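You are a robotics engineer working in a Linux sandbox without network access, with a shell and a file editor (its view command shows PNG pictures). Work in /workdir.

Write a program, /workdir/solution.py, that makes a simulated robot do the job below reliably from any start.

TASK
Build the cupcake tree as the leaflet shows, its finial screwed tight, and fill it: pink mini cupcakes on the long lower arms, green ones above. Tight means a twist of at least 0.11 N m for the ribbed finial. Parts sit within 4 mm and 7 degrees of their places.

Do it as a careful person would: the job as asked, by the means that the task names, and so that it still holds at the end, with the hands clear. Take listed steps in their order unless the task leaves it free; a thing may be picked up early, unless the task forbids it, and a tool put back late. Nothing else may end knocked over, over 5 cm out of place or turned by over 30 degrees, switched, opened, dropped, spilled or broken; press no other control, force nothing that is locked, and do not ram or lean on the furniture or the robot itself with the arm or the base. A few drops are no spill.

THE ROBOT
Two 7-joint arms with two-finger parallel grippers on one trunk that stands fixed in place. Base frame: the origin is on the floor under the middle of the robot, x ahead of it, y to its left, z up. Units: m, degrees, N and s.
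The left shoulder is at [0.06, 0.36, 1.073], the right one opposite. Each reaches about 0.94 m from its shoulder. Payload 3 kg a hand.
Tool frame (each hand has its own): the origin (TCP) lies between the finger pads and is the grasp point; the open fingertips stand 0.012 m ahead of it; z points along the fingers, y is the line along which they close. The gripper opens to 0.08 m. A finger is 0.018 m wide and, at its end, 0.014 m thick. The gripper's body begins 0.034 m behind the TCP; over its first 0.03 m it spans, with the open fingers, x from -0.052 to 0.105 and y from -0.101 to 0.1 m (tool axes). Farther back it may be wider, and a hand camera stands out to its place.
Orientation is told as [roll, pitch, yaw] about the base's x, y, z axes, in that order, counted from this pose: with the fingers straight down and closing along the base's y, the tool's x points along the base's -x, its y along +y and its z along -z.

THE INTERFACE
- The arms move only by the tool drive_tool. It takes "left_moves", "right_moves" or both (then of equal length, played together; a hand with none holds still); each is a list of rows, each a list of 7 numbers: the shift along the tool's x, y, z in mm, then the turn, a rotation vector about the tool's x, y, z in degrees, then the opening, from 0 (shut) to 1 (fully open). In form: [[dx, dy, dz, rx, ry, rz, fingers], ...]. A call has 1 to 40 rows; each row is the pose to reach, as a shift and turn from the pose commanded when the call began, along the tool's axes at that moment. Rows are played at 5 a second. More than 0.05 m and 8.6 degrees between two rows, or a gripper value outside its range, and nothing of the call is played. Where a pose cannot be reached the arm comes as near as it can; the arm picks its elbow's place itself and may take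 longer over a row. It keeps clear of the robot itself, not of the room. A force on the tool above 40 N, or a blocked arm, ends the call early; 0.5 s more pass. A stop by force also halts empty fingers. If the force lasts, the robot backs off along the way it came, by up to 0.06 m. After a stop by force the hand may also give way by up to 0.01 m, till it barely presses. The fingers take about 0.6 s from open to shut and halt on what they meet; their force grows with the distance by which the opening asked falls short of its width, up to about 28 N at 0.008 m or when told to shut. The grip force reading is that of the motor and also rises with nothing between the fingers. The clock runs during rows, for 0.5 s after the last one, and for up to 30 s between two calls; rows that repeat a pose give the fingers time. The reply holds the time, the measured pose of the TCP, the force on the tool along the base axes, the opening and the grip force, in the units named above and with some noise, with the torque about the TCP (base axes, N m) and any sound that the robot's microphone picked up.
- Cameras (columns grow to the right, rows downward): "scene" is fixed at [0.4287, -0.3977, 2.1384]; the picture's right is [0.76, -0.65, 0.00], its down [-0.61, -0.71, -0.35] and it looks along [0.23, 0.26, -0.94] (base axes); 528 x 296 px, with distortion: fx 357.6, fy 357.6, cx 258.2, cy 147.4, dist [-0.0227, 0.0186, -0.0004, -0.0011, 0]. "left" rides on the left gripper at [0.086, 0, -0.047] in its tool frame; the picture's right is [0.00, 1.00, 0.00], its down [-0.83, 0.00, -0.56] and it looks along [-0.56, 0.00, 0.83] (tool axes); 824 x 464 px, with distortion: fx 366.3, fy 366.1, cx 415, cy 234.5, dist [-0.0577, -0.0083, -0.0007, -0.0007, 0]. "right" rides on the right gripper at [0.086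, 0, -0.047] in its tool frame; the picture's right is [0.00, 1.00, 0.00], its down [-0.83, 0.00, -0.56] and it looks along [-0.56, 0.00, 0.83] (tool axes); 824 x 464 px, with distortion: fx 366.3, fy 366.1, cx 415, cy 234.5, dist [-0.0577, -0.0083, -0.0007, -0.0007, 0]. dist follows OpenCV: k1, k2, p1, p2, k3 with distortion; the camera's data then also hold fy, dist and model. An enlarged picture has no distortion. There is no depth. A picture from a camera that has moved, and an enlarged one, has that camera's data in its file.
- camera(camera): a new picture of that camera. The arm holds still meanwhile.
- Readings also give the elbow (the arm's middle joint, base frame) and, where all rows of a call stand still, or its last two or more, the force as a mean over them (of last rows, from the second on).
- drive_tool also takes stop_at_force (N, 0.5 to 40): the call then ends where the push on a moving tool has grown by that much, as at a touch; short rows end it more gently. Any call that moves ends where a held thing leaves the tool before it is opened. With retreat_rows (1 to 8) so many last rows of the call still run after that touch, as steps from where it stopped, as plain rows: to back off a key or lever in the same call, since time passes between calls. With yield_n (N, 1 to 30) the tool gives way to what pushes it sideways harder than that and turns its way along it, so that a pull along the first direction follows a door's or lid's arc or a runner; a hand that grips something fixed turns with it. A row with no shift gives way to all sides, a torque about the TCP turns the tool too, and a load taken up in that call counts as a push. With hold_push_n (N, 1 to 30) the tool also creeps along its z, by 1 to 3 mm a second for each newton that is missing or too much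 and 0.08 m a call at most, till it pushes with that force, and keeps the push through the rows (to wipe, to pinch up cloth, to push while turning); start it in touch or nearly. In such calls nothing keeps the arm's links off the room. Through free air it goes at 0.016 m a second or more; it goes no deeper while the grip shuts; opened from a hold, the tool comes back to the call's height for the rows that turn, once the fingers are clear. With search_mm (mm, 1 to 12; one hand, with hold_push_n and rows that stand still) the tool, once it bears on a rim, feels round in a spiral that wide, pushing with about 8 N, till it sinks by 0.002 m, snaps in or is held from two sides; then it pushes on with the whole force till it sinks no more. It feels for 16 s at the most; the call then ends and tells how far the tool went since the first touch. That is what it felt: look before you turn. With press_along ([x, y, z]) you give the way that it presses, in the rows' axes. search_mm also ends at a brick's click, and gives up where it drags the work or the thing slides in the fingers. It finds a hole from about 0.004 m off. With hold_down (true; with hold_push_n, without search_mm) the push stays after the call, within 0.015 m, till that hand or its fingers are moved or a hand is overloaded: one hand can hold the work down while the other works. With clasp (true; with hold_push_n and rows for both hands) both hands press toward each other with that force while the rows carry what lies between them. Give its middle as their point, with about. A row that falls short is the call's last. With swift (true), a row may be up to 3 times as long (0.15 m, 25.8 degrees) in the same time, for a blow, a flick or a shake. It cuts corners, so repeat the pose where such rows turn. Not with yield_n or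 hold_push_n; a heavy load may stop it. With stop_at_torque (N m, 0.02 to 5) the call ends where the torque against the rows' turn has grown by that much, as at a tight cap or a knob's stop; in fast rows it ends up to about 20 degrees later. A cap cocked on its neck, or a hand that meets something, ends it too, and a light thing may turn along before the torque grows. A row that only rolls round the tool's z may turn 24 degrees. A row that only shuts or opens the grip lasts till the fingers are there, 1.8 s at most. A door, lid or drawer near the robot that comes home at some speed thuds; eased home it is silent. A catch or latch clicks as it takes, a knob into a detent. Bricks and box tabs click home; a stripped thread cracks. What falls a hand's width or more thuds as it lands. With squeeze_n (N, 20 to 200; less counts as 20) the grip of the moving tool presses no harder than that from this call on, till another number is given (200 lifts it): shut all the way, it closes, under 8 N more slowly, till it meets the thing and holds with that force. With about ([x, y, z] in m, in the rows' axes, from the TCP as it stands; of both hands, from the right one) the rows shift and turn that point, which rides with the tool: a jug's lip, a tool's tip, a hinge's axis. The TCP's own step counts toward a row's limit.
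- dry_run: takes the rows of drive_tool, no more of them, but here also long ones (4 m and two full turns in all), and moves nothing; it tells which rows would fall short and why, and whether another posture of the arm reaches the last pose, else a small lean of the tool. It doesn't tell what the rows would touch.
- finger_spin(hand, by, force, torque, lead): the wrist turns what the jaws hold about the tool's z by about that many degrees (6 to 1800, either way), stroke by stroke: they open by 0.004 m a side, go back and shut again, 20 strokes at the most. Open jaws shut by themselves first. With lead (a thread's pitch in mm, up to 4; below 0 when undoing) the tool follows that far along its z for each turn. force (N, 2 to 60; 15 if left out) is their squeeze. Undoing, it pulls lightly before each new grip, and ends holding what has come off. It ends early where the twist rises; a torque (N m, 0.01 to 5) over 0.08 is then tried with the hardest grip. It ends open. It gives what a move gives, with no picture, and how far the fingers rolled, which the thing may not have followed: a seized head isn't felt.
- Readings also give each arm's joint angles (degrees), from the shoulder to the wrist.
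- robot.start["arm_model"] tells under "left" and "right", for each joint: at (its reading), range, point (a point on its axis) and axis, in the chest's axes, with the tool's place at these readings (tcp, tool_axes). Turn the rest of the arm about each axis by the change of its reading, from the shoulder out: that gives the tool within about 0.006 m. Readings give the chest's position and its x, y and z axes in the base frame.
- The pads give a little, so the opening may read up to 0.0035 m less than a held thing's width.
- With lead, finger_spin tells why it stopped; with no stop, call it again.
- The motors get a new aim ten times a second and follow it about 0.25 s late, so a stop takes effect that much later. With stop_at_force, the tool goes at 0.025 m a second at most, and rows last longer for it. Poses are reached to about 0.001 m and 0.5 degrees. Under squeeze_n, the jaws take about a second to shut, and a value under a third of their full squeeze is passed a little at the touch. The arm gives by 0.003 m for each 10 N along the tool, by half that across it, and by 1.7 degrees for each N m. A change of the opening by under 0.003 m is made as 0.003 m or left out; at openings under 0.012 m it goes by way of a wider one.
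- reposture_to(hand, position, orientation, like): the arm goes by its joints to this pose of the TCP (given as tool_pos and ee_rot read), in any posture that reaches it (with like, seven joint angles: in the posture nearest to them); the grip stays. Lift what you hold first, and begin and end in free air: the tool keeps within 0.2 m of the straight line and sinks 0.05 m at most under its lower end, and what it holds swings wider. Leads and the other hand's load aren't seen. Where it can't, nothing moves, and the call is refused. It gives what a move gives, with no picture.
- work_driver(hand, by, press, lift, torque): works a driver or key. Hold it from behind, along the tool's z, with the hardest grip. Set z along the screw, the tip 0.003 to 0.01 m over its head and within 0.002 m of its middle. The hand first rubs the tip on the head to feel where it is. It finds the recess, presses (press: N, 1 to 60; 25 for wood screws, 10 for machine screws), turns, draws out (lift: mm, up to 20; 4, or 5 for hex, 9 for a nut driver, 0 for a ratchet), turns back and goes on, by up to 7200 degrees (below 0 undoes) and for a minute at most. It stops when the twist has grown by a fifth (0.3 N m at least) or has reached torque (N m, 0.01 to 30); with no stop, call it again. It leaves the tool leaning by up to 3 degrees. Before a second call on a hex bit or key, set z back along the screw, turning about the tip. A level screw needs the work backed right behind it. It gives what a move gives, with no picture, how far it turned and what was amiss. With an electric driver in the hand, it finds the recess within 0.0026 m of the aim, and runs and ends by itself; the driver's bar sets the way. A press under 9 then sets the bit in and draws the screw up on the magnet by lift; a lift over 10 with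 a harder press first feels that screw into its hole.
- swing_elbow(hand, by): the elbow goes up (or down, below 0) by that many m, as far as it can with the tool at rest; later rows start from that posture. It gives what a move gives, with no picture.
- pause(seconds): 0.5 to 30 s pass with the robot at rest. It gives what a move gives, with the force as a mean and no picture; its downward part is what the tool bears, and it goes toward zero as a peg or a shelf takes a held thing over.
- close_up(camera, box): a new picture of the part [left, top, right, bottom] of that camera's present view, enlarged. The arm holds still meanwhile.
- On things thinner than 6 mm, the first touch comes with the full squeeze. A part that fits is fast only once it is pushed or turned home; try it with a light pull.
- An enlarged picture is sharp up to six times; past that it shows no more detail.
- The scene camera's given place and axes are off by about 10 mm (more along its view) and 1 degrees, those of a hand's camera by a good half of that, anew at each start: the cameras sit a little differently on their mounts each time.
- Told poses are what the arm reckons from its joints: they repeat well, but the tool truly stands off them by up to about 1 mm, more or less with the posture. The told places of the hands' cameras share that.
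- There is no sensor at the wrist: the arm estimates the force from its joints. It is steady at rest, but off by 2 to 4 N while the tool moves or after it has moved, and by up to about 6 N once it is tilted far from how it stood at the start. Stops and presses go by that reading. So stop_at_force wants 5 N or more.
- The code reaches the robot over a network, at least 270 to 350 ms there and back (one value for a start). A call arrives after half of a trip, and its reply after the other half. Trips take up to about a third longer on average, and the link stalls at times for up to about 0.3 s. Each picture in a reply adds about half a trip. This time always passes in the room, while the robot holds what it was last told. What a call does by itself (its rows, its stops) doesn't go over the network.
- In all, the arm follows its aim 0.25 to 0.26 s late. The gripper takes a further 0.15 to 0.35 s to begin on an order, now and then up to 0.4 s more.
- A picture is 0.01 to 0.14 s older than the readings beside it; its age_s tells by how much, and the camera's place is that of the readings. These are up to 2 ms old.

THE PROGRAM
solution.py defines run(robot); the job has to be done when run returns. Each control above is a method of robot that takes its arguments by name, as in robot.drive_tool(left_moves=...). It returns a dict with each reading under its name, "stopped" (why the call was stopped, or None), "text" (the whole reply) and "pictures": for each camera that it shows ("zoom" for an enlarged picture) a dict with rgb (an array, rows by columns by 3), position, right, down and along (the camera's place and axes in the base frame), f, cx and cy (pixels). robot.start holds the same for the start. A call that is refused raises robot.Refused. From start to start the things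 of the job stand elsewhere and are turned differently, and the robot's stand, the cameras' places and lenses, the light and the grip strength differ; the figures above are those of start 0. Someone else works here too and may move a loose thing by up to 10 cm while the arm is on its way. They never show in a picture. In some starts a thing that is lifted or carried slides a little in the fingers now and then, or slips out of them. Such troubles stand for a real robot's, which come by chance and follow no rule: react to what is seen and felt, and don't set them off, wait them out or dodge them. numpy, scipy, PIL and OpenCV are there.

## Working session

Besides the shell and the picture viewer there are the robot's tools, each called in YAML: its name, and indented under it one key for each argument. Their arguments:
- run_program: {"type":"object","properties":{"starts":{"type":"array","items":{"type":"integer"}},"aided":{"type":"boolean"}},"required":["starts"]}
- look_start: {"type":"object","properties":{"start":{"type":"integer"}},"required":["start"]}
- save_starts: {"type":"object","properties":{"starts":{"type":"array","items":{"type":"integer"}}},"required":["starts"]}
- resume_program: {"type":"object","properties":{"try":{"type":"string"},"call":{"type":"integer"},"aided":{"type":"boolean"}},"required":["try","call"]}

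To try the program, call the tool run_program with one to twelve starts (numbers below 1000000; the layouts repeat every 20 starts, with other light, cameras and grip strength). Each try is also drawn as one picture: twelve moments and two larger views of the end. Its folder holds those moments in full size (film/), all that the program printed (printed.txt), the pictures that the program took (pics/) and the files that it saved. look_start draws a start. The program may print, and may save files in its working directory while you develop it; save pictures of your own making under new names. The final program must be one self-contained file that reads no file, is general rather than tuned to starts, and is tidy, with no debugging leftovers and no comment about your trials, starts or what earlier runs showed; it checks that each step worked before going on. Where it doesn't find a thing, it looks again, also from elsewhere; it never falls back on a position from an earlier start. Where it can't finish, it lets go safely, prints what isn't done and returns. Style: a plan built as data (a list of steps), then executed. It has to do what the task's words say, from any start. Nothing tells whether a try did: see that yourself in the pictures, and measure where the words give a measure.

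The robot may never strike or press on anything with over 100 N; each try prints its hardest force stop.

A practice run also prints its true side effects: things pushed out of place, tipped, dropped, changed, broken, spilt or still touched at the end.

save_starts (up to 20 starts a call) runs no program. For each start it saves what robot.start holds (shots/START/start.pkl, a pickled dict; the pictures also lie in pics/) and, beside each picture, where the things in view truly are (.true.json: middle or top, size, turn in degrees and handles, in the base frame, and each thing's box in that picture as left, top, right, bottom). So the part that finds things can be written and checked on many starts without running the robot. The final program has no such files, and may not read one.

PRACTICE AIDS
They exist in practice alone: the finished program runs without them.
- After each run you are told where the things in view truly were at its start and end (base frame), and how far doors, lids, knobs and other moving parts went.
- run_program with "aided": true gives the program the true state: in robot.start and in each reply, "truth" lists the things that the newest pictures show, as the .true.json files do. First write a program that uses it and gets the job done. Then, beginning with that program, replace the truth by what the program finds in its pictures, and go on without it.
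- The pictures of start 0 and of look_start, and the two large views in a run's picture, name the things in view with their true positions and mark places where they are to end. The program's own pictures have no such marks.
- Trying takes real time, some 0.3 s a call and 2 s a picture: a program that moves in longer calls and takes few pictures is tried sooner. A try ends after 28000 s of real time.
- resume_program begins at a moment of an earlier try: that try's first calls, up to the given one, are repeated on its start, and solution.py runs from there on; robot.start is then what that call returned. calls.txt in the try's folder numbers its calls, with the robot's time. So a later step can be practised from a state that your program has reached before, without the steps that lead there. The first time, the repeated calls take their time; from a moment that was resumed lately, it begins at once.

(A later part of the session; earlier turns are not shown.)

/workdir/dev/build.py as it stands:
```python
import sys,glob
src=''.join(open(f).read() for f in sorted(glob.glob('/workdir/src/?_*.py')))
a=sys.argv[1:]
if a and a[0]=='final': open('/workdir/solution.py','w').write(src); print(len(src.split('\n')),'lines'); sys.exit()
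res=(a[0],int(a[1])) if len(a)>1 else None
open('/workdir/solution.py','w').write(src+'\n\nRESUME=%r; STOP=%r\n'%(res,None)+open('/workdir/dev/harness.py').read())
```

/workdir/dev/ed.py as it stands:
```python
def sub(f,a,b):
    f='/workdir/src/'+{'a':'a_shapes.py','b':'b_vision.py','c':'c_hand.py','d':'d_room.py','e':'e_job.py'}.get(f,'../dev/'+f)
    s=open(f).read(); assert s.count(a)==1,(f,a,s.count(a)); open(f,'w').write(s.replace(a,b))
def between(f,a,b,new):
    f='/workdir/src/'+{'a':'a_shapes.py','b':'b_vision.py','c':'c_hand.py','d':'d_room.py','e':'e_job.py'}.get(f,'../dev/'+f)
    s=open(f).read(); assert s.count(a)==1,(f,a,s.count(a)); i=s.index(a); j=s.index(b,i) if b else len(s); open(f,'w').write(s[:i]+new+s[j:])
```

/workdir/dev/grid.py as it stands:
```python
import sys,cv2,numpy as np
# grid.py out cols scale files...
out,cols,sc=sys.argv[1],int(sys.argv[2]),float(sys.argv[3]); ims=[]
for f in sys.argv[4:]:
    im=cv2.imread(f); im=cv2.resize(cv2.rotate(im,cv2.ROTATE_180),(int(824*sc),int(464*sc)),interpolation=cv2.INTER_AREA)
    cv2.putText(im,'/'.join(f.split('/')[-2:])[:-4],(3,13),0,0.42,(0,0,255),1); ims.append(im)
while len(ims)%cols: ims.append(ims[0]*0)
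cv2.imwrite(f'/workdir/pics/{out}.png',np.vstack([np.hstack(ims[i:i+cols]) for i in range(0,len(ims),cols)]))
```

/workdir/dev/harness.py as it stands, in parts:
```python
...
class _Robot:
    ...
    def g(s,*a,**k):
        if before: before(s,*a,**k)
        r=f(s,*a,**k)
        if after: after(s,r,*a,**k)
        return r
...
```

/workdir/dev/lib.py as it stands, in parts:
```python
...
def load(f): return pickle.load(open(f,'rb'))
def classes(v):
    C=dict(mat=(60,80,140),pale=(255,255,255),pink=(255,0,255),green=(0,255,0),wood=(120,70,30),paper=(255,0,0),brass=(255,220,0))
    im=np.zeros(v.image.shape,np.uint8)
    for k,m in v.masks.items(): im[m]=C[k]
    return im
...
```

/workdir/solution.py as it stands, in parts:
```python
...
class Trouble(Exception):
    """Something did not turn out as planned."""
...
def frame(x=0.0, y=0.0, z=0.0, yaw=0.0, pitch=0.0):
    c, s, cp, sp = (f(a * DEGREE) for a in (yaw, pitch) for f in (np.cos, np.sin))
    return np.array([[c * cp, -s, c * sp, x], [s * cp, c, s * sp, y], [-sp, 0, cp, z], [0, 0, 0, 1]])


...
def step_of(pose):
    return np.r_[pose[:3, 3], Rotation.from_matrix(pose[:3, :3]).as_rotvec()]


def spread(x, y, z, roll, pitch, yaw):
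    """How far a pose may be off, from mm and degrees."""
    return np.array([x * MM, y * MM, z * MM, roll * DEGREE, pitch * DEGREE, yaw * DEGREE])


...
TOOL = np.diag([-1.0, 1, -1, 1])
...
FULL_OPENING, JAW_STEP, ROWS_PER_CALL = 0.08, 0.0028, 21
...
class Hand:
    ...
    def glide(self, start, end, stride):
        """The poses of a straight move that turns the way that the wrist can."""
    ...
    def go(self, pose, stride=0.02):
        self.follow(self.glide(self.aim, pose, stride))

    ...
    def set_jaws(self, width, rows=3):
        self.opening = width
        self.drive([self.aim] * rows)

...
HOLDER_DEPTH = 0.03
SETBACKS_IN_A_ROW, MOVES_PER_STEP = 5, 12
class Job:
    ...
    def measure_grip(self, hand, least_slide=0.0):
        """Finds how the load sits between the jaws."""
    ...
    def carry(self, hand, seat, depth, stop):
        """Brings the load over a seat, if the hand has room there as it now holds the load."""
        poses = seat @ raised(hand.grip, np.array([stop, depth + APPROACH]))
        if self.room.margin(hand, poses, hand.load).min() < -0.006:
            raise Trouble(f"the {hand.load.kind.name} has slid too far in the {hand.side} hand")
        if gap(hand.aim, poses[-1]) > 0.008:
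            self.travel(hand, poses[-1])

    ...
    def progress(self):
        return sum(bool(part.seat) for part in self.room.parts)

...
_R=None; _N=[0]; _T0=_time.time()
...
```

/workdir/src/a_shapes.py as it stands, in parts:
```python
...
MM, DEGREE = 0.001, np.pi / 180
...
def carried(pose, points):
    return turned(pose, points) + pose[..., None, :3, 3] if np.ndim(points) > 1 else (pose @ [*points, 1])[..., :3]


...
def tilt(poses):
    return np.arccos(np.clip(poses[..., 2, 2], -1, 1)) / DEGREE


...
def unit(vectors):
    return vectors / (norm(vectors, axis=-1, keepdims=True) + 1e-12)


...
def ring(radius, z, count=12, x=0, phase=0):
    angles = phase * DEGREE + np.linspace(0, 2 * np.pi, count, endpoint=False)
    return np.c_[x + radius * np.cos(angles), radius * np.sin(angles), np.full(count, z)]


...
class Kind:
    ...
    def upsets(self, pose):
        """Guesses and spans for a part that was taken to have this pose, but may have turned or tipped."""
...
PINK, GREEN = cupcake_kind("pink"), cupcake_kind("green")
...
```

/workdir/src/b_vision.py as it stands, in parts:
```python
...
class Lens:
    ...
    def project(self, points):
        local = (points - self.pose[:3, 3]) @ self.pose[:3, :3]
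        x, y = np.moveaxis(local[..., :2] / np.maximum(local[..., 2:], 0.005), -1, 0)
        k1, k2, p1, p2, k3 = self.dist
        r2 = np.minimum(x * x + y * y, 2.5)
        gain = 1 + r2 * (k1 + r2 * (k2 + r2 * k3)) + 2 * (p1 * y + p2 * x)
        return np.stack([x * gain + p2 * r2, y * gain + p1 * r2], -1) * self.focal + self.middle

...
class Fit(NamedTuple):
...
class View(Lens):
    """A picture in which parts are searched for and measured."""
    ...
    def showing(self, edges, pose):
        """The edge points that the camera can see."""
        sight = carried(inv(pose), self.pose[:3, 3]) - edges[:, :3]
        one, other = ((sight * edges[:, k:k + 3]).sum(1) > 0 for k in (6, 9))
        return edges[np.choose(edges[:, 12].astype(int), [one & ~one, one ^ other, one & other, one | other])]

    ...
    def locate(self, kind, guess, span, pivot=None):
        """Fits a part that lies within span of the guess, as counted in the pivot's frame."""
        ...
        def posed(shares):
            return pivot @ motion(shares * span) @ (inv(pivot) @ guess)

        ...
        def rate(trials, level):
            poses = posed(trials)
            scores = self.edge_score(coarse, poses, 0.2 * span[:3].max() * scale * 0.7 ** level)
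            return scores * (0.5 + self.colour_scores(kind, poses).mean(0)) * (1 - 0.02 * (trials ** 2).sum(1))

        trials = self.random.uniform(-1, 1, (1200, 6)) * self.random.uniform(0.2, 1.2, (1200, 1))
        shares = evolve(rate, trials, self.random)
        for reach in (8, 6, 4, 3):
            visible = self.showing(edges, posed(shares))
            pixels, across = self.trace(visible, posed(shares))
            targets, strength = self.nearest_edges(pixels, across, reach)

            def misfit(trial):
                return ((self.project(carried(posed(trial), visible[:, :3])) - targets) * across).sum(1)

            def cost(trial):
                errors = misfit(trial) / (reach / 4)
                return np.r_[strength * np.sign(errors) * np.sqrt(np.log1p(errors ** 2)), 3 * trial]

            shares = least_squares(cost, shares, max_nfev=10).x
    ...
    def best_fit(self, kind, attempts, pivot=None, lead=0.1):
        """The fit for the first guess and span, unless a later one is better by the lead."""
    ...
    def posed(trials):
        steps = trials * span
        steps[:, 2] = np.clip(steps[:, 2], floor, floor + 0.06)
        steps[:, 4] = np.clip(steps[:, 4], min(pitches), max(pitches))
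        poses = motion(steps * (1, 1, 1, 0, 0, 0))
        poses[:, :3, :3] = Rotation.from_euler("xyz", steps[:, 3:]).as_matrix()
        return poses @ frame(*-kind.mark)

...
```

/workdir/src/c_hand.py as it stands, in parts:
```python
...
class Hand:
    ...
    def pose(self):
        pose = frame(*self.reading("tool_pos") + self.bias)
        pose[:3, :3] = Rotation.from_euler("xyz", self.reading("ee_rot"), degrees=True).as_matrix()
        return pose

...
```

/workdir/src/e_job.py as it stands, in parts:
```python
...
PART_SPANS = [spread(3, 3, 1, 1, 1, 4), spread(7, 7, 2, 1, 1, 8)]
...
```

resume_program:
  try: "042_start31"
  call: 53

```text
start 31: the program ran to its end; ended at 203 s after 38 calls; force stops 0; side effects: none; picture: runs/044_start31/film.png
truly, at the start (base frame, m): cupcake tree foot middle [0.795, -0.05, 0.77], turned -60.0 degrees; six-sided post middle [0.855, -0.21, 0.858], turned -90.0 degrees; arm hub middle [0.655, -0.19, 0.79], turned -90.0 degrees; long cup arm middle [0.71, 0.322, 0.778], turned 0.0 degrees; pink mini cupcake middle [0.655, -0.272, 0.774], turned -90.0 degrees; long cup arm middle [0.71, 0.214, 0.778], turned 0.0 degrees; pink mini cupcake middle [0.655, -0.347, 0.774], turned -90.0 degrees; long cup arm middle [0.71, 0.106, 0.778], turned 0.0 degrees; pink mini cupcake middle [0.655, -0.422, 0.774], turned -90.0 degrees; arm hub middle [0.743, -0.19, 0.79], turned -90.0 degrees; short cup arm middle [0.69, 0.268, 0.778], turned 0.0 degrees; green mini cupcake middle [0.73, -0.272, 0.774], turned -90.0 degrees; short cup arm middle [0.69, 0.16, 0.778], turned 0.0 degrees; green mini cupcake middle [0.73, -0.347, 0.774], turned -90.0 degrees; short cup arm middle [0.69, 0.052, 0.778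], turned 0.0 degrees; green mini cupcake middle [0.73, -0.422, 0.774], turned -90.0 degrees
truly, at the end (base frame, m): cupcake tree foot middle [0.751, -0.061, 0.77], turned -40.0 degrees; six-sided post middle [0.751, -0.06, 0.866], turned -40.0 degrees; arm hub middle [0.655, -0.19, 0.79], turned -90.0 degrees; long cup arm middle [0.71, 0.322, 0.778], turned 0.0 degrees; pink mini cupcake middle [0.655, -0.272, 0.774], turned -90.0 degrees; long cup arm middle [0.71, 0.214, 0.778], turned 0.0 degrees; pink mini cupcake middle [0.655, -0.347, 0.774], turned -90.0 degrees; long cup arm middle [0.71, 0.106, 0.778], turned 0.0 degrees; pink mini cupcake middle [0.655, -0.422, 0.774], turned -90.0 degrees; arm hub middle [0.743, -0.19, 0.79], turned -90.0 degrees; short cup arm middle [0.69, 0.268, 0.778], turned 0.0 degrees; green mini cupcake middle [0.73, -0.272, 0.774], turned -90.0 degrees; short cup arm middle [0.69, 0.16, 0.778], turned 0.0 degrees; green mini cupcake middle [0.73, -0.347, 0.774], turned -90.0 degrees; short cup arm middle [0.69, 0.052, 0.778], turned 0.0 degrees; green mini cupcake middle [0.73, -0.422, 0.774], turned -90.0 degrees
Setback: the right hand did not get where it should: stopped in row 5 (right hand): the held thing left the tool; the commanded pose is now the measured one
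calls 91 time 202.5 cpu 8 wall 250
```

```bash
cd /workdir/dev; cat inject.py inj.sh; cat tip.py
```

```text
_g=np.random.default_rng(SEED); _follow=Hand.follow; _busy=[0]
def _f(h,poses):
    name=h.load.kind.name.split()[-1] if h.load else None
    import inspect; stack=[f.function for f in inspect.stack()]
    if DROPS.get(name,0)>0 and len(poses)>7 and 'carry' in stack and 'empty_hands' not in stack and h.load.pose[2,3]<.8 and getattr(h.load,'dropped',0)<1:
        DROPS[name]-=1; h.load.dropped=1; k=int(len(poses)*_g.uniform(*WHEN)); w=h.opening
        h.drive(poses[:max(k,1)]); h.opening=h.load.kind.width+.008; h.drive(poses[k:k+4] or poses[-1:]); h.set_jaws(w if w==0 else .0435)
        print('Note dropped #%d'%_R.n,name,(h.aim[:3,3]*1000).round()); raise Trouble('injected drop')
    _follow(h,poses)
Hand.follow=_f
#!/bin/bash
# inj.sh "config" [RUN CALL]
cd /workdir; python3 dev/build.py $2 $3; (echo "$1"; cat dev/inject.py) >> solution.py

# fault injection: the part that was just picked is laid on its side somewhere
_g=np.random.default_rng(SEED); _carry=Job.carry
def _c(job,h,seat,depth,stop):
    part=h.load; name=part.kind.name.split()[-1]
    if DROPS.get(name,0)>0 and part.pose[2,3]<.8 and not getattr(job,'tipped',0)==job.progress() and depth!=HOLDER_DEPTH:
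        DROPS[name]-=1; job.tipped=job.progress()
        low=Room(job.room.floor-.03,job.room.parts); low.holders=job.room.holders
        for _ in range(400):
            spot=np.r_[_g.uniform((.63,-.43),(.84,-.2)),job.room.floor+.034]
            pose=frame(*spot,_g.uniform(-180,180),48)
            if cKDTree(job.room.cloud(part)[:,:2]).query(spot[:2])[0]>.03 and low.margin(h,raised(pose,np.array([0,.055])),part).min()>.004:
                try: job.room.route(h,raised(pose,.055)); break
                except Trouble: pass
        job.travel(h,raised(pose,.055)); h.go(pose); job.release(h)
        print('Note tipped #%d'%_R.n,name,(spot*1000).round(),round(heading(pose))); raise Trouble('injected')
    _carry(job,h,seat,depth,stop)
Job.carry=_c
```

```bash
cd /workdir; cat > dev/slip.py <<'E'

# fault injection: the part slips out near the top of its first lift
_g=np.random.default_rng(SEED); _go=Hand.go; SETBACKS_IN_A_ROW=12
def _go2(h,pose,stride=0.02):
    name=h.load.kind.name.split()[-1] if h.load else None
    if stride==0.012 and DROPS.get(name,0)>0:
        DROPS[name]-=1; poses=h.glide(h.aim,pose,stride)+[pose]; k=_g.integers(2,len(poses)); w=h.width+.004
        rows=[[*step_of(TOOL@inv(h.aim)@p@TOOL)/spread(1,1,1,1,1,1),(w if i>=k else 0)/FULL_OPENING] for i,p in enumerate(poses)]
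        h.readings=h.robot.drive_tool(**{h.side+'_moves':np.array(rows).tolist()}); h.aim=h.pose; h.set_jaws(0.0)
        print('Note slip #%d'%_R.n,name,k,'w %.4f'%h.width); raise Trouble('injected')
    _go(h,pose,stride)
Hand.go=_go2
E
python3 dev/build.py 042_start31 53; (echo "SEED=1; DROPS={'post':5,'hub':6}; STOP=3"; cat dev/slip.py) >> solution.py
```

```text
(no output)
```

resume_program:
  try: "042_start31"
  call: 53
  aided: true

```text
start 31: the program ran to its end; ended at 593 s after 240 calls; force stops 0; side effects: none; picture: runs/045_start31/film.png
truly, at the start (base frame, m): cupcake tree foot middle [0.795, -0.05, 0.77], turned -60.0 degrees; six-sided post middle [0.855, -0.21, 0.858], turned -90.0 degrees; arm hub middle [0.655, -0.19, 0.79], turned -90.0 degrees; long cup arm middle [0.71, 0.322, 0.778], turned 0.0 degrees; pink mini cupcake middle [0.655, -0.272, 0.774], turned -90.0 degrees; long cup arm middle [0.71, 0.214, 0.778], turned 0.0 degrees; pink mini cupcake middle [0.655, -0.347, 0.774], turned -90.0 degrees; long cup arm middle [0.71, 0.106, 0.778], turned 0.0 degrees; pink mini cupcake middle [0.655, -0.422, 0.774], turned -90.0 degrees; arm hub middle [0.743, -0.19, 0.79], turned -90.0 degrees; short cup arm middle [0.69, 0.268, 0.778], turned 0.0 degrees; green mini cupcake middle [0.73, -0.272, 0.774], turned -90.0 degrees; short cup arm middle [0.69, 0.16, 0.778], turned 0.0 degrees; green mini cupcake middle [0.73, -0.347, 0.774], turned -90.0 degrees; short cup arm middle [0.69, 0.052, 0.778], turned 0.0 degrees; green mini cupcake middle [0.73, -0.422, 0.774], turned -90.0 degrees
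truly, at the end (base frame, m): cupcake tree foot middle [0.751, -0.061, 0.77], turned -40.0 degrees; six-sided post middle [0.751, -0.06, 0.866], turned -40.0 degrees; arm hub middle [0.751, -0.06, 0.836], turned -41.0 degrees; long cup arm middle [0.71, 0.322, 0.778], turned 0.0 degrees; pink mini cupcake middle [0.655, -0.272, 0.774], turned -90.0 degrees; long cup arm middle [0.71, 0.214, 0.778], turned 0.0 degrees; pink mini cupcake middle [0.655, -0.347, 0.774], turned -90.0 degrees; long cup arm middle [0.71, 0.106, 0.778], turned 0.0 degrees; pink mini cupcake middle [0.655, -0.422, 0.774], turned -90.0 degrees; arm hub middle [0.743, -0.19, 0.79], turned -90.0 degrees; short cup arm middle [0.69, 0.268, 0.778], turned 0.0 degrees; green mini cupcake middle [0.73, -0.272, 0.774], turned -90.0 degrees; short cup arm middle [0.69, 0.16, 0.778], turned 0.0 degrees; green mini cupcake middle [0.73, -0.347, 0.774], turned -90.0 degrees; short cup arm middle [0.69, 0.052, 0.778], turned 0.0 degrees; green mini cupcake middle [0.73, -0.422, 0.774], turned -90.0 degrees
Note slip #65 post 3 w 0.0000
Setback: injected
Note slip #82 post 4 w 0.0000
Setback: injected
Note slip #99 post 5 w 0.0000
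Setback: injected
Note slip #117 post 5 w 0.0000
Setback: injected
Note slip #136 post 2 w 0.0000
Setback: injected
Note slip #176 hub 2 w 0.0000
Setback: injected
Note slip #193 hub 5 w 0.0000
Setback: injected
Note slip #211 hub 5 w 0.0000
Setback: injected
Note slip #228 hub 2 w 0.0000
Setback: injected
Note slip #247 hub 3 w 0.0000
Setback: injected
Note slip #266 hub 5 w 0.0000
Setback: injected
calls 293 time 592.6 cpu 46 wall 575
```

```bash
cd /workdir; cat > dev/askew.py <<'E'

# fault injection: a cupcake is let go beside the middle of its cup
_g=np.random.default_rng(SEED); _ins=Job.insert
def _i(job,h,seat,depth,stop=0.0):
    if h.load.kind.soft and depth!=HOLDER_DEPTH and getattr(job,'askew',0)!=job.progress():
        job.askew=job.progress(); job.carry(h,seat,depth,stop); job.measure_grip(h)
        off=_g.uniform(*OFF)*_g.choice([-1,1]); top=seat@frame(z=depth+.012)@h.grip
        h.go(top@frame(x=off)); print('Note askew #%d %.0f'%(_R.n,off*1e3)); return
    _ins(job,h,seat,depth,stop)
Job.insert=_i
E
python3 dev/build.py 024_start17 342; (echo "SEED=1; OFF=(.005,.009)"; cat dev/askew.py) >> solution.py
```

```text
(no output)
```

resume_program:
  try: "024_start17"
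  call: 342
  aided: true

```text
start 17: the program ran to its end; ended at 1440 s after 293 calls; force stops 0; side effects: none; picture: runs/046_start17/film.png
truly, at the start (base frame, m): cupcake tree foot middle [0.795, -0.05, 0.77], turned -60.0 degrees; six-sided post middle [0.855, -0.21, 0.858], turned -90.0 degrees; arm hub middle [0.655, -0.19, 0.79], turned -90.0 degrees; long cup arm middle [0.71, 0.322, 0.778], turned 0.0 degrees; pink mini cupcake middle [0.655, -0.272, 0.774], turned -90.0 degrees; long cup arm middle [0.71, 0.214, 0.778], turned 0.0 degrees; pink mini cupcake middle [0.655, -0.347, 0.774], turned -90.0 degrees; long cup arm middle [0.71, 0.106, 0.778], turned 0.0 degrees; pink mini cupcake middle [0.655, -0.422, 0.774], turned -90.0 degrees; arm hub middle [0.743, -0.19, 0.79], turned -90.0 degrees; short cup arm middle [0.69, 0.268, 0.778], turned 0.0 degrees; green mini cupcake middle [0.73, -0.272, 0.774], turned -90.0 degrees; short cup arm middle [0.69, 0.16, 0.778], turned 0.0 degrees; green mini cupcake middle [0.73, -0.347, 0.774], turned -90.0 degrees; short cup arm middle [0.69, 0.052, 0.778], turned 0.0 degrees; green mini cupcake middle [0.73, -0.422, 0.774], turned -90.0 degrees
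truly, at the end (base frame, m): cupcake tree foot middle [0.751, -0.05, 0.77], turned -45.0 degrees; six-sided post middle [0.751, -0.05, 0.866], turned -106.0 degrees; arm hub middle [0.751, -0.05, 0.836], turned -47.0 degrees; long cup arm middle [0.677, -0.068, 0.873], turned -167.0 degrees; pink mini cupcake middle [0.828, -0.131, 0.91], turned -82.0 degrees; long cup arm middle [0.772, 0.023, 0.873], turned 73.0 degrees; pink mini cupcake middle [0.64, -0.076, 0.914], turned -71.0 degrees; long cup arm middle [0.803, -0.105, 0.873], turned -47.0 degrees; pink mini cupcake middle [0.783, 0.056, 0.911], turned -166.0 degrees; arm hub middle [0.751, -0.05, 0.916], turned -107.0 degrees; short cup arm middle [0.712, -0.01, 0.954], turned 133.0 degrees; green mini cupcake middle [0.702, 0.003, 0.991], turned -30.0 degrees; short cup arm middle [0.735, -0.104, 0.954], turned -107.0 degrees; green mini cupcake middle [0.821, -0.033, 0.991], turned -68.0 degrees; short cup arm middle [0.805, -0.037, 0.954], turned 13.0 degrees; green mini cupcake middle [0.73, -0.119, 0.991], turned -135.0 degrees
Note askew #358 7
Note askew #396 6
Note askew #417 -9
Note stand_up #421 green cupcake [816. -30. 973.] tilt 132 heading 163
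Setback: there is no free way for the right hand
Note stand_up #442 green cupcake [826. -40. 990.] tilt 68 heading -169
Setback: a green cupcake is not where it should be
Note stand_up #481 green cupcake [817. -38. 991.] tilt 65 heading -156
Note stood #499 [ 649. -416.  774.] tilt 0
Note askew #537 -7
Note stand_up #541 green cupcake [ 735. -116.  986.] tilt 93 heading 50
Note stood #557 [ 665. -383.  774.] tilt 0
Note askew #593 -8
Note stand_up #596 green cupcake [701.   1. 994.] tilt 104 heading 65
Note stood #612 [ 664. -298.  775.] tilt 0
calls 635 time 1440.2 cpu 143 wall 2261
```

```bash
cd /workdir; grep -v "truth new\|pinch\|drive_tool\|arm e" runs/046_start17/log.txt | cut -c1-170
```

```text
== pink cupcakes call 342 t 0
  pick left pink cupcake [641.19 -76.08 885.95] yaw 3 lean 0
  #347 pink cupcake e0.70 c1.00 moved [-0.9  0.6  0.4  0.1  0.3  0.8] err [-0.44 -0.03 -0.38] yaw -1.9 (true tilt 1) 
  #351 feel 6 N False off [ 0.92  0.26 -0.68] F [-1.8  1.1  2.5] J7 18 model 41
  holds w 0.0430 f 0.6 J [-103.  -56.  119.   77.   47.   74.   19.]
  #355 pink cupcake held e0.94 c1.00 moved [-0.3 -0.1 -1.   0.  -2.5  0. ] err [-0.38 -0.53 -0.4 ] yaw -2.0 (true tilt 1) 
  #357 pink cupcake held e0.85 c1.00 moved [-0.2 -0.1 -0.5  0.1  0.  -0. ] err [ 0.33  1.41 -0.27] yaw -1.6 (true tilt 1) 
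Note askew #358 7
  #361 pink cupcake e0.84 c1.00 moved [ 0.9  0.8  5.3 -5.5 15.7 -0.2] err [0.34 0.92 1.12] yaw 1.1 (true tilt 20) 
  #362 pink cupcake e0.81 c1.00 moved [ 0.   0.   0.  -0.   0.1 -0. ] err [0.33 0.94 1.12] yaw 1.1 (true tilt 20) 
== pink cupcakes call 360 t 867
  pick left pink cupcake [782.66  51.43 892.01] yaw -106 lean 15
  #364 pink cupcake e0.80 c1.00 moved [ 0.4  0.  -0.2 -0.1  0.2  0. ] err [0.44 1.26 0.76] yaw 1.1 (true tilt 20) 
  #369 feel 6 N False off [-0.77 -0.2   0.09] F [-0.5  0.6  1.1] J7 -102 model -83
  holds w 0.0430 f 0.2 J [-131.  -55.  134.   64.   42.   69. -100.]
  #373 pink cupcake held e0.87 c1.00 moved [-0.2 -1.  -0.7  0.1 -2.   0. ] err [1.   0.96 0.14] yaw 1.2 (true tilt 20) 
  #375 pink cupcake held e0.76 c1.00 moved [-0.3 -1.  -0.7  0.1 -2.1  0. ] err [0.32 1.72 0.25] yaw -0.7 (true tilt 4) 
  #377 feel 6 N False off [-0.28  0.12  0.12] F [0.  0.4 3.6] J7 -91 model -84
  #380 pink cupcake e0.68 c1.00 moved [-0.8  0.1  1.  -0.  -0.5  0.1] err [ 0.56  0.91 -0.15] yaw -1.4 (true tilt 1) 
== pink cupcakes call 379 t 895
  pick right pink cupcake [ 654.29 -349.15  748.77] yaw 5 lean 0
  #385 pink cupcake e0.77 c1.00 moved [ 0.5 -2.7  1.  -0.  -0.4  0.3] err [-0.79  0.59  0.04] yaw 0.3 (true tilt 0) 
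  #389 feel 6 N False off [-0.17 -0.08  0.45] F [-0.7  0.8  1.5] J7 -4 model -4
  holds w 0.0426 f 0.0 J [  1.  29.   1. 117.  -1.  34.  -4.]
  #393 pink cupcake held e0.97 c0.74 moved [-0.2  0.  -1.1 -0.1 -2.8 -0. ] err [-1.21  0.6  -1.91] yaw 0.2 (true tilt 0) 
  #395 pink cupcake held e0.97 c0.74 moved [-0.3  0.  -1.  -0.1 -2.5 -0. ] err [-1.33  0.62 -1.47] yaw 0.1 (true tilt 2) 
Note askew #396 6
  #399 pink cupcake e0.59 c1.00 moved [ 1.7 -0.1 -0.1  0.5 -0.3  1.6] err [-0.01 -0.38 -4.69] yaw 0.8 (true tilt 17) 
== green cupcakes call 398 t 930
  pick right green cupcake [ 727.14 -421.52  750.89] yaw 175 lean 15
  #404 green cupcake e0.74 c1.00 moved [ 2.8  0.6 -0.4  0.2 -0.3  1.9] err [-0.06  0.35  0.75] yaw 2.0 (true tilt 0) 
  #409 feel 6 N False off [ 0.4  -0.44  0.44] F [-1.2 -0.1  0.3] J7 -162 model -182
  holds w 0.0428 f 0.9 J [ -26.   38.   20.  109.  -28.   21. -164.]
  #413 green cupcake held e0.85 c0.74 moved [-0.1  0.2 -0.8  0.  -0.5  0. ] err [0.82 0.74 0.28] yaw 2.0 (true tilt 0) 
  #416 green cupcake held e0.84 c0.74 moved [-0.1  0.2 -0.9  0.  -0.4  0. ] err [ 0.56  1.27 -0.82] yaw 1.7 (true tilt 1) 
Note askew #417 -9
  #420 green cupcake e0.54 c0.84 moved [  -4.     3.2  -15.9 -147.3   41.3   63.3] err [ -1.55  12.88 -22.23] yaw 0.4 (true tilt 38) 
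  #421 green cupcake e0.53 c0.84 moved [ 0.4  0.1  0.3 -0.1 -0.1  0. ] err [ -1.5   12.82 -22.74] yaw 0.5 (true tilt 38) 
== green cupcakes call 419 t 971
Note stand_up #421 green cupcake [816. -30. 973.] tilt 132 heading 163
  pick right green cupcake [832.63 -35.97 989.49] yaw -19 lean 66
Setback: there is no free way for the right hand
  survey floor 0.7497 16 [('gre', 728, -347, 751, -157), ('gre', 731, -274, 749, 2)]
  #441 green cupcake e0.84 c1.00 moved [   2.8   -8.7    0.2 -100.8    4.8  146. ] err [ 8.26  3.   -5.9 ] yaw -1.1 (true tilt 38) 
  #442 green cupcake e0.83 c1.00 moved [-0.4  0.  -0.1  0.   0.  -0. ] err [ 8.53  3.02 -5.61] yaw -1.2 (true tilt 38) 
== green cupcakes call 440 t 1017
Note stand_up #442 green cupcake [826. -40. 990.] tilt 68 heading -169
  pick right green cupcake [847.73 -35.94 981.36] yaw 10 lean 52
  #444 green cupcake e0.79 c1.00 moved [-0.4  1.3  2.6 13.5 -1.5 -2.1] err [ 6.52  1.39 -4.28] yaw 0.5 (true tilt 38) 
  #449 feel 6 N False off [-0.01 -0.13 -0.26] F [-0.7 -0.7  0.6] J7 31 model 26
  holds w 0.0416 f 0.1 J [ 25.  55.  -1.  41. -10.  72.  29.]
  #455 feel 6 N False off [-0.37 -0.13 -0.06] F [-1.3  0.9  3.3] J7 41 model 90
  #459 green cupcake e0.05 c0.03 moved [-0.1  0.8 -0.   0.  -0.  -0. ] err [-77.28 -73.67  -0.05] yaw -0.0 (true tilt 0) BAD
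  #461 green cupcake e0.00 c0.03 moved [0. 0. 0. 0. 0. 0.] err [-77.15 -74.5   -0.01] yaw 0.0 (true tilt 0) BAD
Setback: a green cupcake is not where it should be
  survey floor 0.7497 16 [('gre', 728, -347, 751, -157), ('gre', 731, -274, 749, 2)]
  #480 green cupcake e0.83 c1.00 moved [  -4.6   -4.8    1.5   93.6   11.9 -145.9] err [ 5.13  2.87 -4.45] yaw -1.9 (true tilt 44) 
  #481 green cupcake e0.79 c1.00 moved [-0.  -0.   0.1 -0.  -0.1  0. ] err [ 5.08  2.85 -4.39] yaw -1.8 (true tilt 44) 
== green cupcakes call 479 t 1110
Note stand_up #481 green cupcake [817. -38. 991.] tilt 65 heading -156
  pick right green cupcake [836.84 -28.61 981.17] yaw 26 lean 46
  #483 green cupcake e0.84 c1.00 moved [ -0.8   0.4   9.2 -12.8  -8.5  16.4] err [-1.84 -1.03  0.24] yaw 2.4 (true tilt 44) 
  #484 green cupcake e0.89 c1.00 moved [-0.1 -0.1  0.   0.1 -0.1  0. ] err [-1.91 -0.96  0.29] yaw 2.3 (true tilt 44) 
  #488 feel 6 N False off [-0.01 -0.2   0.36] F [-1.5  0.   1.2] J7 -19 model -22
  holds w 0.0430 f 1.1 J [ 21.  50.   5.  48.  -8.  71. -20.]
  #494 feel 6 N False off [-0.   -0.23  0.12] F [-0.8  0.5  2.9] J7 44 model 90
  #498 green cupcake e0.73 c1.00 moved [-4.   5.5  0.4  0.1  0.3 -1.6] err [-0.2   1.05  0.37] yaw -1.6 (true tilt 0) 
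  #499 green cupcake e0.74 c1.00 moved [-0.1 -0.  -0.1  0.1  0.1 -0.4] err [-0.25  1.02  0.32] yaw -2.1 (true tilt 0) 
Note stood #499 [ 649. -416.  774.] tilt 0
== green cupcakes call 497 t 1164
  pick right green cupcake [ 727.83 -346.64  750.5 ] yaw -177 lean 15
  #504 green cupcake e0.76 c1.00 moved [ 2.   0.6 -0.3 -0.1 -0.1 -0.4] err [-0.18  0.73  0.53] yaw 2.4 (true tilt 0) 
  #508 feel 6 N False off [-0.28 -0.42 -0.64] F [-0.6 -1.5  1.1] J7 -165 model -181
  holds w 0.0430 f 0.6 J [ -12.   37.   12.  110.  -19.   20. -168.]
  #512 green cupcake held e0.87 c0.74 moved [-0.2  0.4 -1.2 -0.  -2.  -0. ] err [ 0.72  0.53 -0.95] yaw 2.3 (true tilt 0) 
  #514 green cupcake held e0.77 c0.74 moved [-0.2  0.3 -0.7 -0.  -0.2 -0. ] err [ 0.1   1.35 -0.43] yaw 1.9 (true tilt 2) 
  #518 feel 6 N False off [ 0.34  0.41 -0.12] F [-1.4 -0.5  0.8] J7 -174 model -181
  #521 green cupcake e0.75 c1.00 moved [-0.   0.5  0.8 -0.1  0.2 -0.2] err [-0.29  1.12 -0.92] yaw 2.3 (true tilt 2) 
== green cupcakes call 520 t 1209
  pick right green cupcake [ 648.58 -415.89  750.02] yaw 38 lean 0
  #525 green cupcake e0.71 c1.00 moved [ 0.2  0.3  0.2  0.2 -0.2  1.3] err [-0.12  0.69  0.5 ] yaw -0.8 (true tilt 0) 
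  #530 feel 6 N False off [ 0.46  0.12 -0.4 ] F [-1.4 -0.6  1.9] J7 -49 model -44
  holds w 0.0423 f 0.8 J [ -0.  29.  -5. 118.   5.  34. -48.]
  #534 green cupcake held e0.94 c0.74 moved [-0.3 -0.1 -1.3 -0.1 -2.9  0. ] err [-0.77 -0.01 -1.41] yaw -0.9 (true tilt 0) 
  #536 green cupcake held e0.91 c0.74 moved [-0.3 -0.  -1.4 -0.1 -2.9  0. ] err [-0.56  0.56 -1.13] yaw -0.7 (true tilt 1) 
Note askew #537 -7
  #540 green cupcake e0.55 c1.00 moved [  -3.8    4.2   -4.1 -117.7   21.5  109.9] err [-4.61 -0.81 -9.62] yaw -1.5 (true tilt 34) 
  #541 green cupcake e0.56 c1.00 moved [ 0.   0.   0.1  0.   0.2 -0.1] err [-4.59 -0.76 -9.65] yaw -1.5 (true tilt 34) 
== green cupcakes call 539 t 1242
Note stand_up #541 green cupcake [ 735. -116.  986.] tilt 93 heading 50
  pick right green cupcake [ 719.93 -134.46  987.49] yaw 50 lean -84
  #543 green cupcake e0.49 c1.00 moved [ 0.3 -0.2 -1.  12.4 -1.5  3.7] err [-5.08 -1.74 -9.85] yaw 1.0 (true tilt 34) 
  #547 feel 6 N False off [ 0.22  0.2  -0.52] F [-0.8  0.   2.6] J7 -18 model -18
  holds w 0.0426 f 0.6 J [ 18.  40.   2.  62.  -1.  86. -18.]
  #552 feel 6 N False off [-0.06  0.45 -0.32] F [-1.7  0.1  2.8] J7 -77 model -58
  #556 green cupcake e0.72 c1.00 moved [ -0.6  -3.   -4.9   1.1 -70.    2.5] err [-0.85  0.62  0.53] yaw -1.9 (true tilt 0) 
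  #557 green cupcake e0.72 c1.00 moved [ 0.1 -0.1 -0.2  0.1  0.   0.2] err [-0.69  0.67  0.32] yaw -1.6 (true tilt 0) 
Note stood #557 [ 665. -383.  774.] tilt 0
== green cupcakes call 555 t 1284
  pick right green cupcake [ 665.17 -383.24  750.02] yaw 42 lean 0
  #561 green cupcake e0.75 c1.00 moved [ 0.2  0.2  0.   0.1 -0.2 -0.1] err [-0.71  0.39  0.34] yaw -1.7 (true tilt 0) 
  #566 feel 6 N False off [-0.65  0.42 -0.45] F [-1.2 -0.8  2.4] J7 -50 model -44
  holds w 0.0428 f 0.9 J [  4.  30.  -7. 115.   6.  36. -49.]
  #570 green cupcake held e0.85 c0.70 moved [-0.2  1.1 -1.1 -0.1 -2.8 -0. ] err [-0.66  0.55 -0.69] yaw -0.9 (true tilt 0) 
  #572 green cupcake held e0.92 c0.74 moved [-0.2  1.  -1.1 -0.  -2.9 -0. ] err [-0.33 -0.04 -1.42] yaw -1.4 (true tilt 1) 
  #574 feel 6 N False off [-0.58  0.03  0.26] F [-0.9  0.2  3.6] J7 -43 model -44
  #577 green cupcake e0.76 c1.00 moved [ 0.2 -0.2  0.6 -0.1  0.1  0. ] err [-0.28  0.12  0.05] yaw -1.4 (true tilt 1) 
== green cupcakes call 576 t 1321
  pick right green cupcake [ 730.96 -273.66  749.08] yaw 52 lean 0
  #581 green cupcake e0.71 c1.00 moved [ 2.3  0.8  1.   0.3 -0.  -1. ] err [-0.69  0.23  0.33] yaw 0.8 (true tilt 0) 
  #586 feel 6 N False off [-0.17 -0.53 -0.24] F [-0.9  0.2  1.8] J7 -45 model -43
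  holds w 0.0430 f 0.9 J [ 10.  40.  -3.  97.   3.  43. -45.]
  #590 green cupcake held e0.85 c0.72 moved [-0.3 -0.1 -1.4 -0.1 -2.7  0. ] err [-0.57  0.57 -1.88] yaw 0.8 (true tilt 0) 
  #592 green cupcake held e0.81 c0.76 moved [-0.3 -0.2 -1.4 -0.  -2.7  0. ] err [-0.52  0.03 -0.89] yaw 0.5 (true tilt 1) 
Note askew #593 -8
  #596 green cupcake e0.59 c0.96 moved [ -1.    0.5   4.1  60.3  90.4 -48.1] err [-8.43 -6.29 -2.21] yaw 1.7 (true tilt 39) 
== green cupcakes call 595 t 1353
Note stand_up #596 green cupcake [701.   1. 994.] tilt 104 heading 65
  pick right green cupcake [691.36 -19.55 999.66] yaw 64 lean -84
  #598 green cupcake e0.60 c1.00 moved [1.9 0.3 1.7 5.4 4.3 0.8] err [-8.12 -5.13 -4.47] yaw 1.3 (true tilt 39) 
  #603 feel 6 N False off [-0.38 -0.46 -0.74] F [-0.9 -0.3  2.5] J7 -27 model -29
  holds w 0.0430 f 0.4 J [ 31.  53.   0.  39.  -6.  99. -28.]
  #608 feel 6 N False off [ 0.08 -1.08  0.2 ] F [-0.7  0.2  2. ] J7 -110 model -58
  #612 green cupcake e0.84 c1.00 moved [  1.    0.6   3.   -1.6 -70.    5.1] err [-1.28  0.85  1.6 ] yaw 1.0 (true tilt 0) 
Note stood #612 [ 664. -298.  775.] tilt 0
== green cupcakes call 611 t 1395
  pick right green cupcake [ 663.65 -298.13  751.3 ] yaw 48 lean 0
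  #616 green cupcake e0.80 c1.00 moved [-0.6 -1.  -0.9  0.1  0.1  0.5] err [-0.13  0.63  0.73] yaw 1.5 (true tilt 0) 
  #621 feel 6 N False off [-0.03 -0.72  0.46] F [-1.1 -0.4  1.5] J7 -60 model -43
  holds w 0.0430 f 0.5 J [ 30.  33. -24. 114.  22.  38. -57.]
  #625 green cupcake held e0.94 c0.73 moved [-3.8 -0.4  1.3 -0.1 -4.6  0. ] err [-3.03 -2.68  2.12] yaw 1.4 (true tilt 0) 
  #627 green cupcake held e0.94 c0.69 moved [-0.1 -0.1  0.4 -0.   2.7 -0. ] err [-1.16 -3.02  2.34] yaw 1.4 (true tilt 5) 
  #631 feel 6 N False off [0.03 0.56 0.01] F [-0.6  0.8  1.9] J7 -48 model -43
  #634 green cupcake e0.77 c1.00 moved [ 0.8 -1.   0.8  0.3  0.4  0.6] err [-1.    0.87 -0.11] yaw -1.9 (true tilt 1) 
The tree is built and filled.
```

```bash
cd /workdir/dev; R=../runs/046_start17; python3 grid.py g 3 0.6 $R/361_pink.jpg $R/399_pink.jpg $R/420_green.jpg $R/441_green.jpg $R/484_green.jpg $R/540_green.jpg $R/596_green.jpg $R/577_green.jpg $R/385_pink.jpg
```

```text
(no output)
```

View /workdir/pics/g.png

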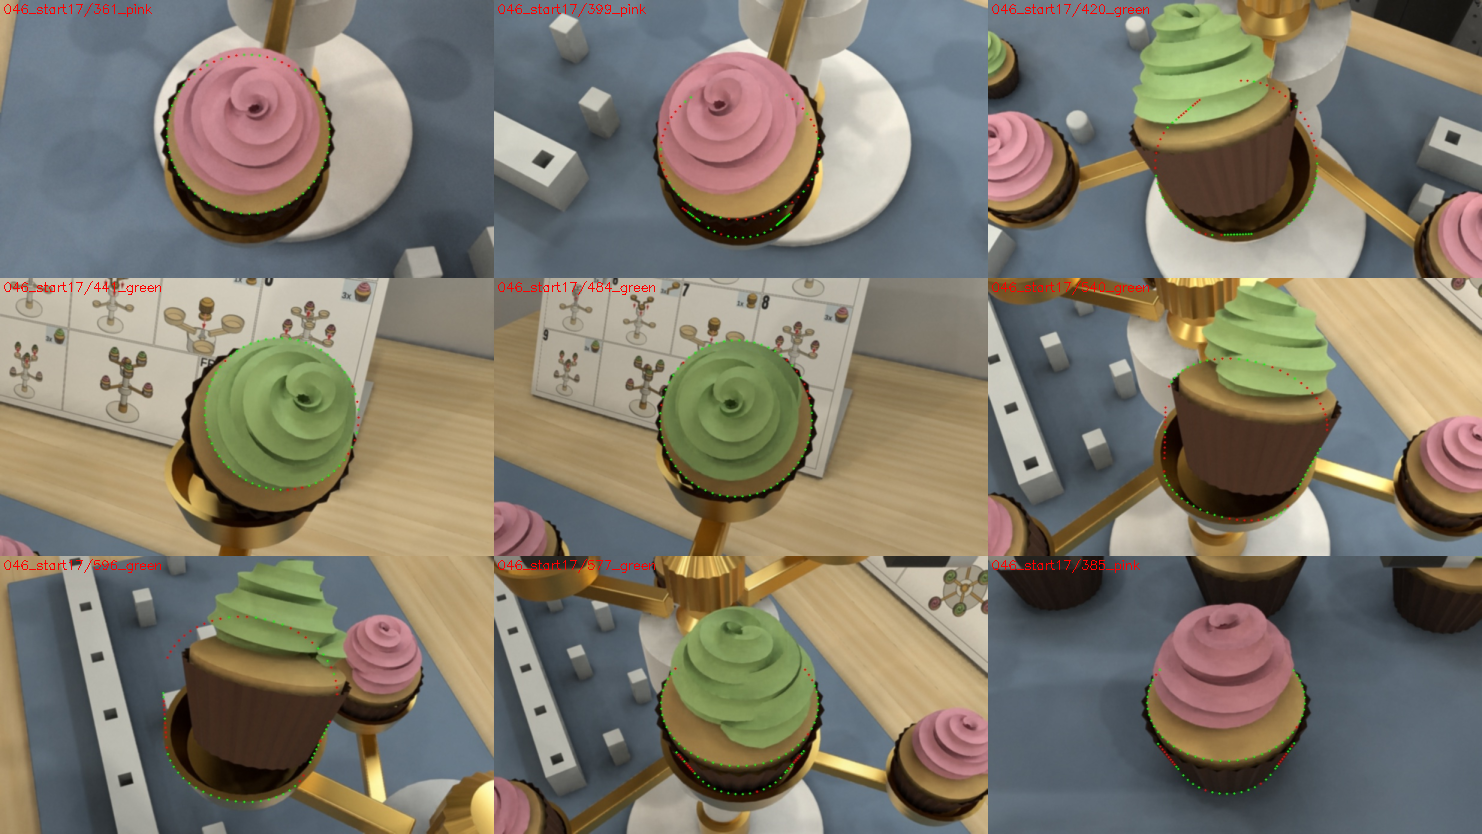

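```bash
cd /workdir/dev; cat > t35.py <<'E'
from lib import *
import sys
from multiprocessing import Pool
exec(sys.argv[1]) if len(sys.argv)>1 else None
def cases():
    out=[]
    for f in sorted(glob.glob('../runs/03[0-8]*/*[kn].pkl')+glob.glob('../runs/046*/*[kn].pkl')):
        if not('pink' in f or 'green' in f): continue
        d=load(f)
        if d['pivot'] is not None or d['pic']['f']<500: continue
        k=PINK if 'pink' in f else GREEN; c=carried(d['guess'],np.array([0,0,.0243]))
        T=[t for t in d['truth'] if k.name.split()[0]+' mini' in t['name'] and norm(c-t['centre'])<.028]
        if T: out.append((f,min(T,key=lambda t:norm(c-t['centre']))))
    return out
def one(a):
    f,t=a; d=load(f); k=PINK if 'pink' in f else GREEN; v=View(d['pic'],d['fix'],d['white']); t0=time.process_time()
    x=v.best_fit(k,[(d['guess'],s) for s in PART_SPANS]+k.upsets(d['guess']))
    return f[8:-4],t['tilt'],tilt(x.pose),norm(carried(x.pose,np.array([0,0,.0243]))-t['centre'])*1e3,x.edges,x.good,time.process_time()-t0
if __name__=='__main__':
    try: C=load('/tmp/cases.pk')
    except Exception: C=cases(); pickle.dump(C,open('/tmp/cases.pk','wb'))
    hard=[c for c in C if c[1]['tilt']>6]; easy=[c for c in C if c[1]['tilt']<=6][::3]
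    with Pool(2) as p: R=p.map(one,hard+easy,1)
    bad=[r for r in R if abs(r[1]-r[2])>(12 if r[1]>6 else 5) or r[3]>5 or not r[5]]
    print(len(hard),len(easy),'bad',len(bad),'cpu %.1f'%np.mean([r[6] for r in R]))
    for r in bad: print('  %s true %d fit %.0f err %.1f e%.2f %s'%r[:6])
    print('easy edges',np.quantile([r[4] for r in R if r[1]<=6],[0,.1,.5,.9]),'hard ok',np.quantile([r[4] for r in R if r[1]>6 and r not in bad],[0,.1,.5,.9]))
E
export OMP_NUM_THREADS=1; time python3 t35.py; time python3 t35.py "PINK.tilts=GREEN.tilts=(0,30,74,107,130)"
```

```text
multiprocessing.pool.RemoteTraceback: 
"""
Traceback (most recent call last):
  File "/workdir/dev/t35.py", line 17, in one
    x=v.best_fit(k,[(d['guess'],s) for s in PART_SPANS]+k.upsets(d['guess']))
  File "solution", line 563, in best_fit
  File "solution", line 544, in locate
  File "solution", line 507, in nearest_edges
cv2.error: OpenCV(4.12.0) /io/opencv/modules/imgproc/src/imgwarp.cpp:1703: error: (-215:Assertion failed) !_map1.empty() in function 'remap'

"""

The above exception was the direct cause of the following exception:

Traceback (most recent call last):
  File "/workdir/dev/t35.py", line 23, in <module>
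    with Pool(2) as p: R=p.map(one,hard+easy,1)
                         ~~~~~^^^^^^^^^^^^^^^^^
cv2.error: OpenCV(4.12.0) /io/opencv/modules/imgproc/src/imgwarp.cpp:1703: error: (-215:Assertion failed) !_map1.empty() in function 'remap'


real	2m54.088s
user	5m38.014s
sys	0m3.158s
multiprocessing.pool.RemoteTraceback: 
"""
Traceback (most recent call last):
  File "/workdir/dev/t35.py", line 17, in one
    x=v.best_fit(k,[(d['guess'],s) for s in PART_SPANS]+k.upsets(d['guess']))
  File "solution", line 563, in best_fit
  File "solution", line 544, in locate
  File "solution", line 507, in nearest_edges
cv2.error: OpenCV(4.12.0) /io/opencv/modules/imgproc/src/imgwarp.cpp:1703: error: (-215:Assertion failed) !_map1.empty() in function 'remap'

"""

The above exception was the direct cause of the following exception:

Traceback (most recent call last):
  File "/workdir/dev/t35.py", line 23, in <module>
    with Pool(2) as p: R=p.map(one,hard+easy,1)
                         ~~~~~^^^^^^^^^^^^^^^^^
cv2.error: OpenCV(4.12.0) /io/opencv/modules/imgproc/src/imgwarp.cpp:1703: error: (-215:Assertion failed) !_map1.empty() in function 'remap'


real	3m44.103s
user	7m16.437s
sys	0m2.924s
```

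```bash
cd /workdir/dev; python3 - <<'E'
from ed import *
sub('b','''            visible = self.showing(edges, posed(shares))
            pixels, across''','''            visible = self.showing(edges, posed(shares))
            if len(visible) < 20:
                return Fit(guess, 0.0, 0.0)
            pixels, across''')
E
export OMP_NUM_THREADS=1; time python3 t35.py "PINK.tilts=GREEN.tilts=(0,30,74,107,130)"
```

```text
81 31 bad 18 cpu 4.1
  032_start17/509_green true 107 fit 136 err 20.3 e0.77 True
  032_start17/510_green true 107 fit 133 err 17.7 e0.91 True
  032_start17/541_green true 107 fit 133 err 15.7 e0.76 True
  035_start17/438_pink true 107 fit 135 err 6.8 e0.89 True
  036_start17/424_pink true 74 fit 40 err 3.4 e0.81 True
  036_start17/558_green true 74 fit 70 err 5.3 e0.76 True
  036_start17/560_green true 74 fit 25 err 12.4 e0.83 True
  038_start17/427_pink true 107 fit 145 err 28.4 e0.81 True
  038_start17/429_pink true 107 fit 28 err 18.9 e0.40 True
  038_start17/430_pink true 107 fit 28 err 15.0 e0.47 True
  038_start17/632_pink true 74 fit 39 err 3.5 e0.78 True
  046_start17/399_pink true 17 fit 29 err 2.7 e0.84 True
  046_start17/441_green true 38 fit 38 err 10.8 e0.83 True
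  046_start17/442_green true 38 fit 68 err 10.7 e0.83 True
  046_start17/444_green true 38 fit 38 err 8.3 e0.81 True
  046_start17/480_green true 44 fit 38 err 7.8 e0.74 True
  046_start17/481_green true 44 fit 65 err 7.3 e0.79 True
  046_start17/596_green true 39 fit 32 err 5.3 e0.65 True
easy edges [0.68 0.69 0.73 0.78] hard ok [0.58 0.67 0.8  0.92]
real	3m58.844s
user	7m45.388s
sys	0m3.113s
```

```bash
cd /workdir/dev; cat > t36.py <<'E'
from lib import *
from multiprocessing import Pool
PINK.tilts=GREEN.tilts=(0,30,74,107,130)
def one(a):
    f,t=a; d=load(f); k=PINK if 'pink' in f else GREEN; v=View(d['pic'],d['fix'],d['white'])
    return f,t,[tuple(v.locate(k,*x)) for x in [(d['guess'],s) for s in PART_SPANS]+k.upsets(d['guess'])]
if __name__=='__main__':
    C=load('/tmp/cases.pk'); hard=[c for c in C if c[1]['tilt']>6]; easy=[c for c in C if c[1]['tilt']<=6][::3]
    with Pool(2) as p: R=p.map(one,hard+easy,1)
    pickle.dump(R,open('/tmp/fits.pk','wb'))
E
export OMP_NUM_THREADS=1; time python3 t36.py
cat > t37.py <<'E'
from lib import *
R=load('/tmp/fits.pk'); ims=[]
def err(p,t): return norm(carried(p,np.array([0,0,.0243]))-t['centre'])*1e3+abs(tilt(p)-t['tilt'])/2.5
n=0
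for f,t,F in R[:81:7]:
    d=load(f); v=View(d['pic'],d['fix'],d['white']); p=min(F,key=lambda x:err(x[0],t))[0]
    im=(classes(v)*.5+v.image*.5).astype(np.uint8)
    for r,z in((3,46),(8,41),(12,35),(16,29),(21,24),(21,17),(17,3)):
        P=carried(p,ring(r,z,24)*MM); m=carried(p,np.array([0,0,.024])); fr=(unit(P-m)*unit(v.pose[:3,3]-P)).sum(1)>0
        for q in v.project(P[fr]): cv2.circle(im,(int(q[0]),int(q[1])),3,(0,0,0) if z<25 else (255,255,255),-1)
    ims.append(cv2.resize(im,(370,208),interpolation=cv2.INTER_AREA))
print('oracle bad',sum(min(err(x[0],t) for x in F)>6 for f,t,F in R))
cv2.imwrite('../pics/g.png',np.vstack([np.hstack(ims[i:i+4]) for i in range(0,12,4)])[...,::-1])
E
python3 t37.py
```

```text
oracle bad 9
real	5m21.566s
user	10m26.967s
sys	0m4.300s
```

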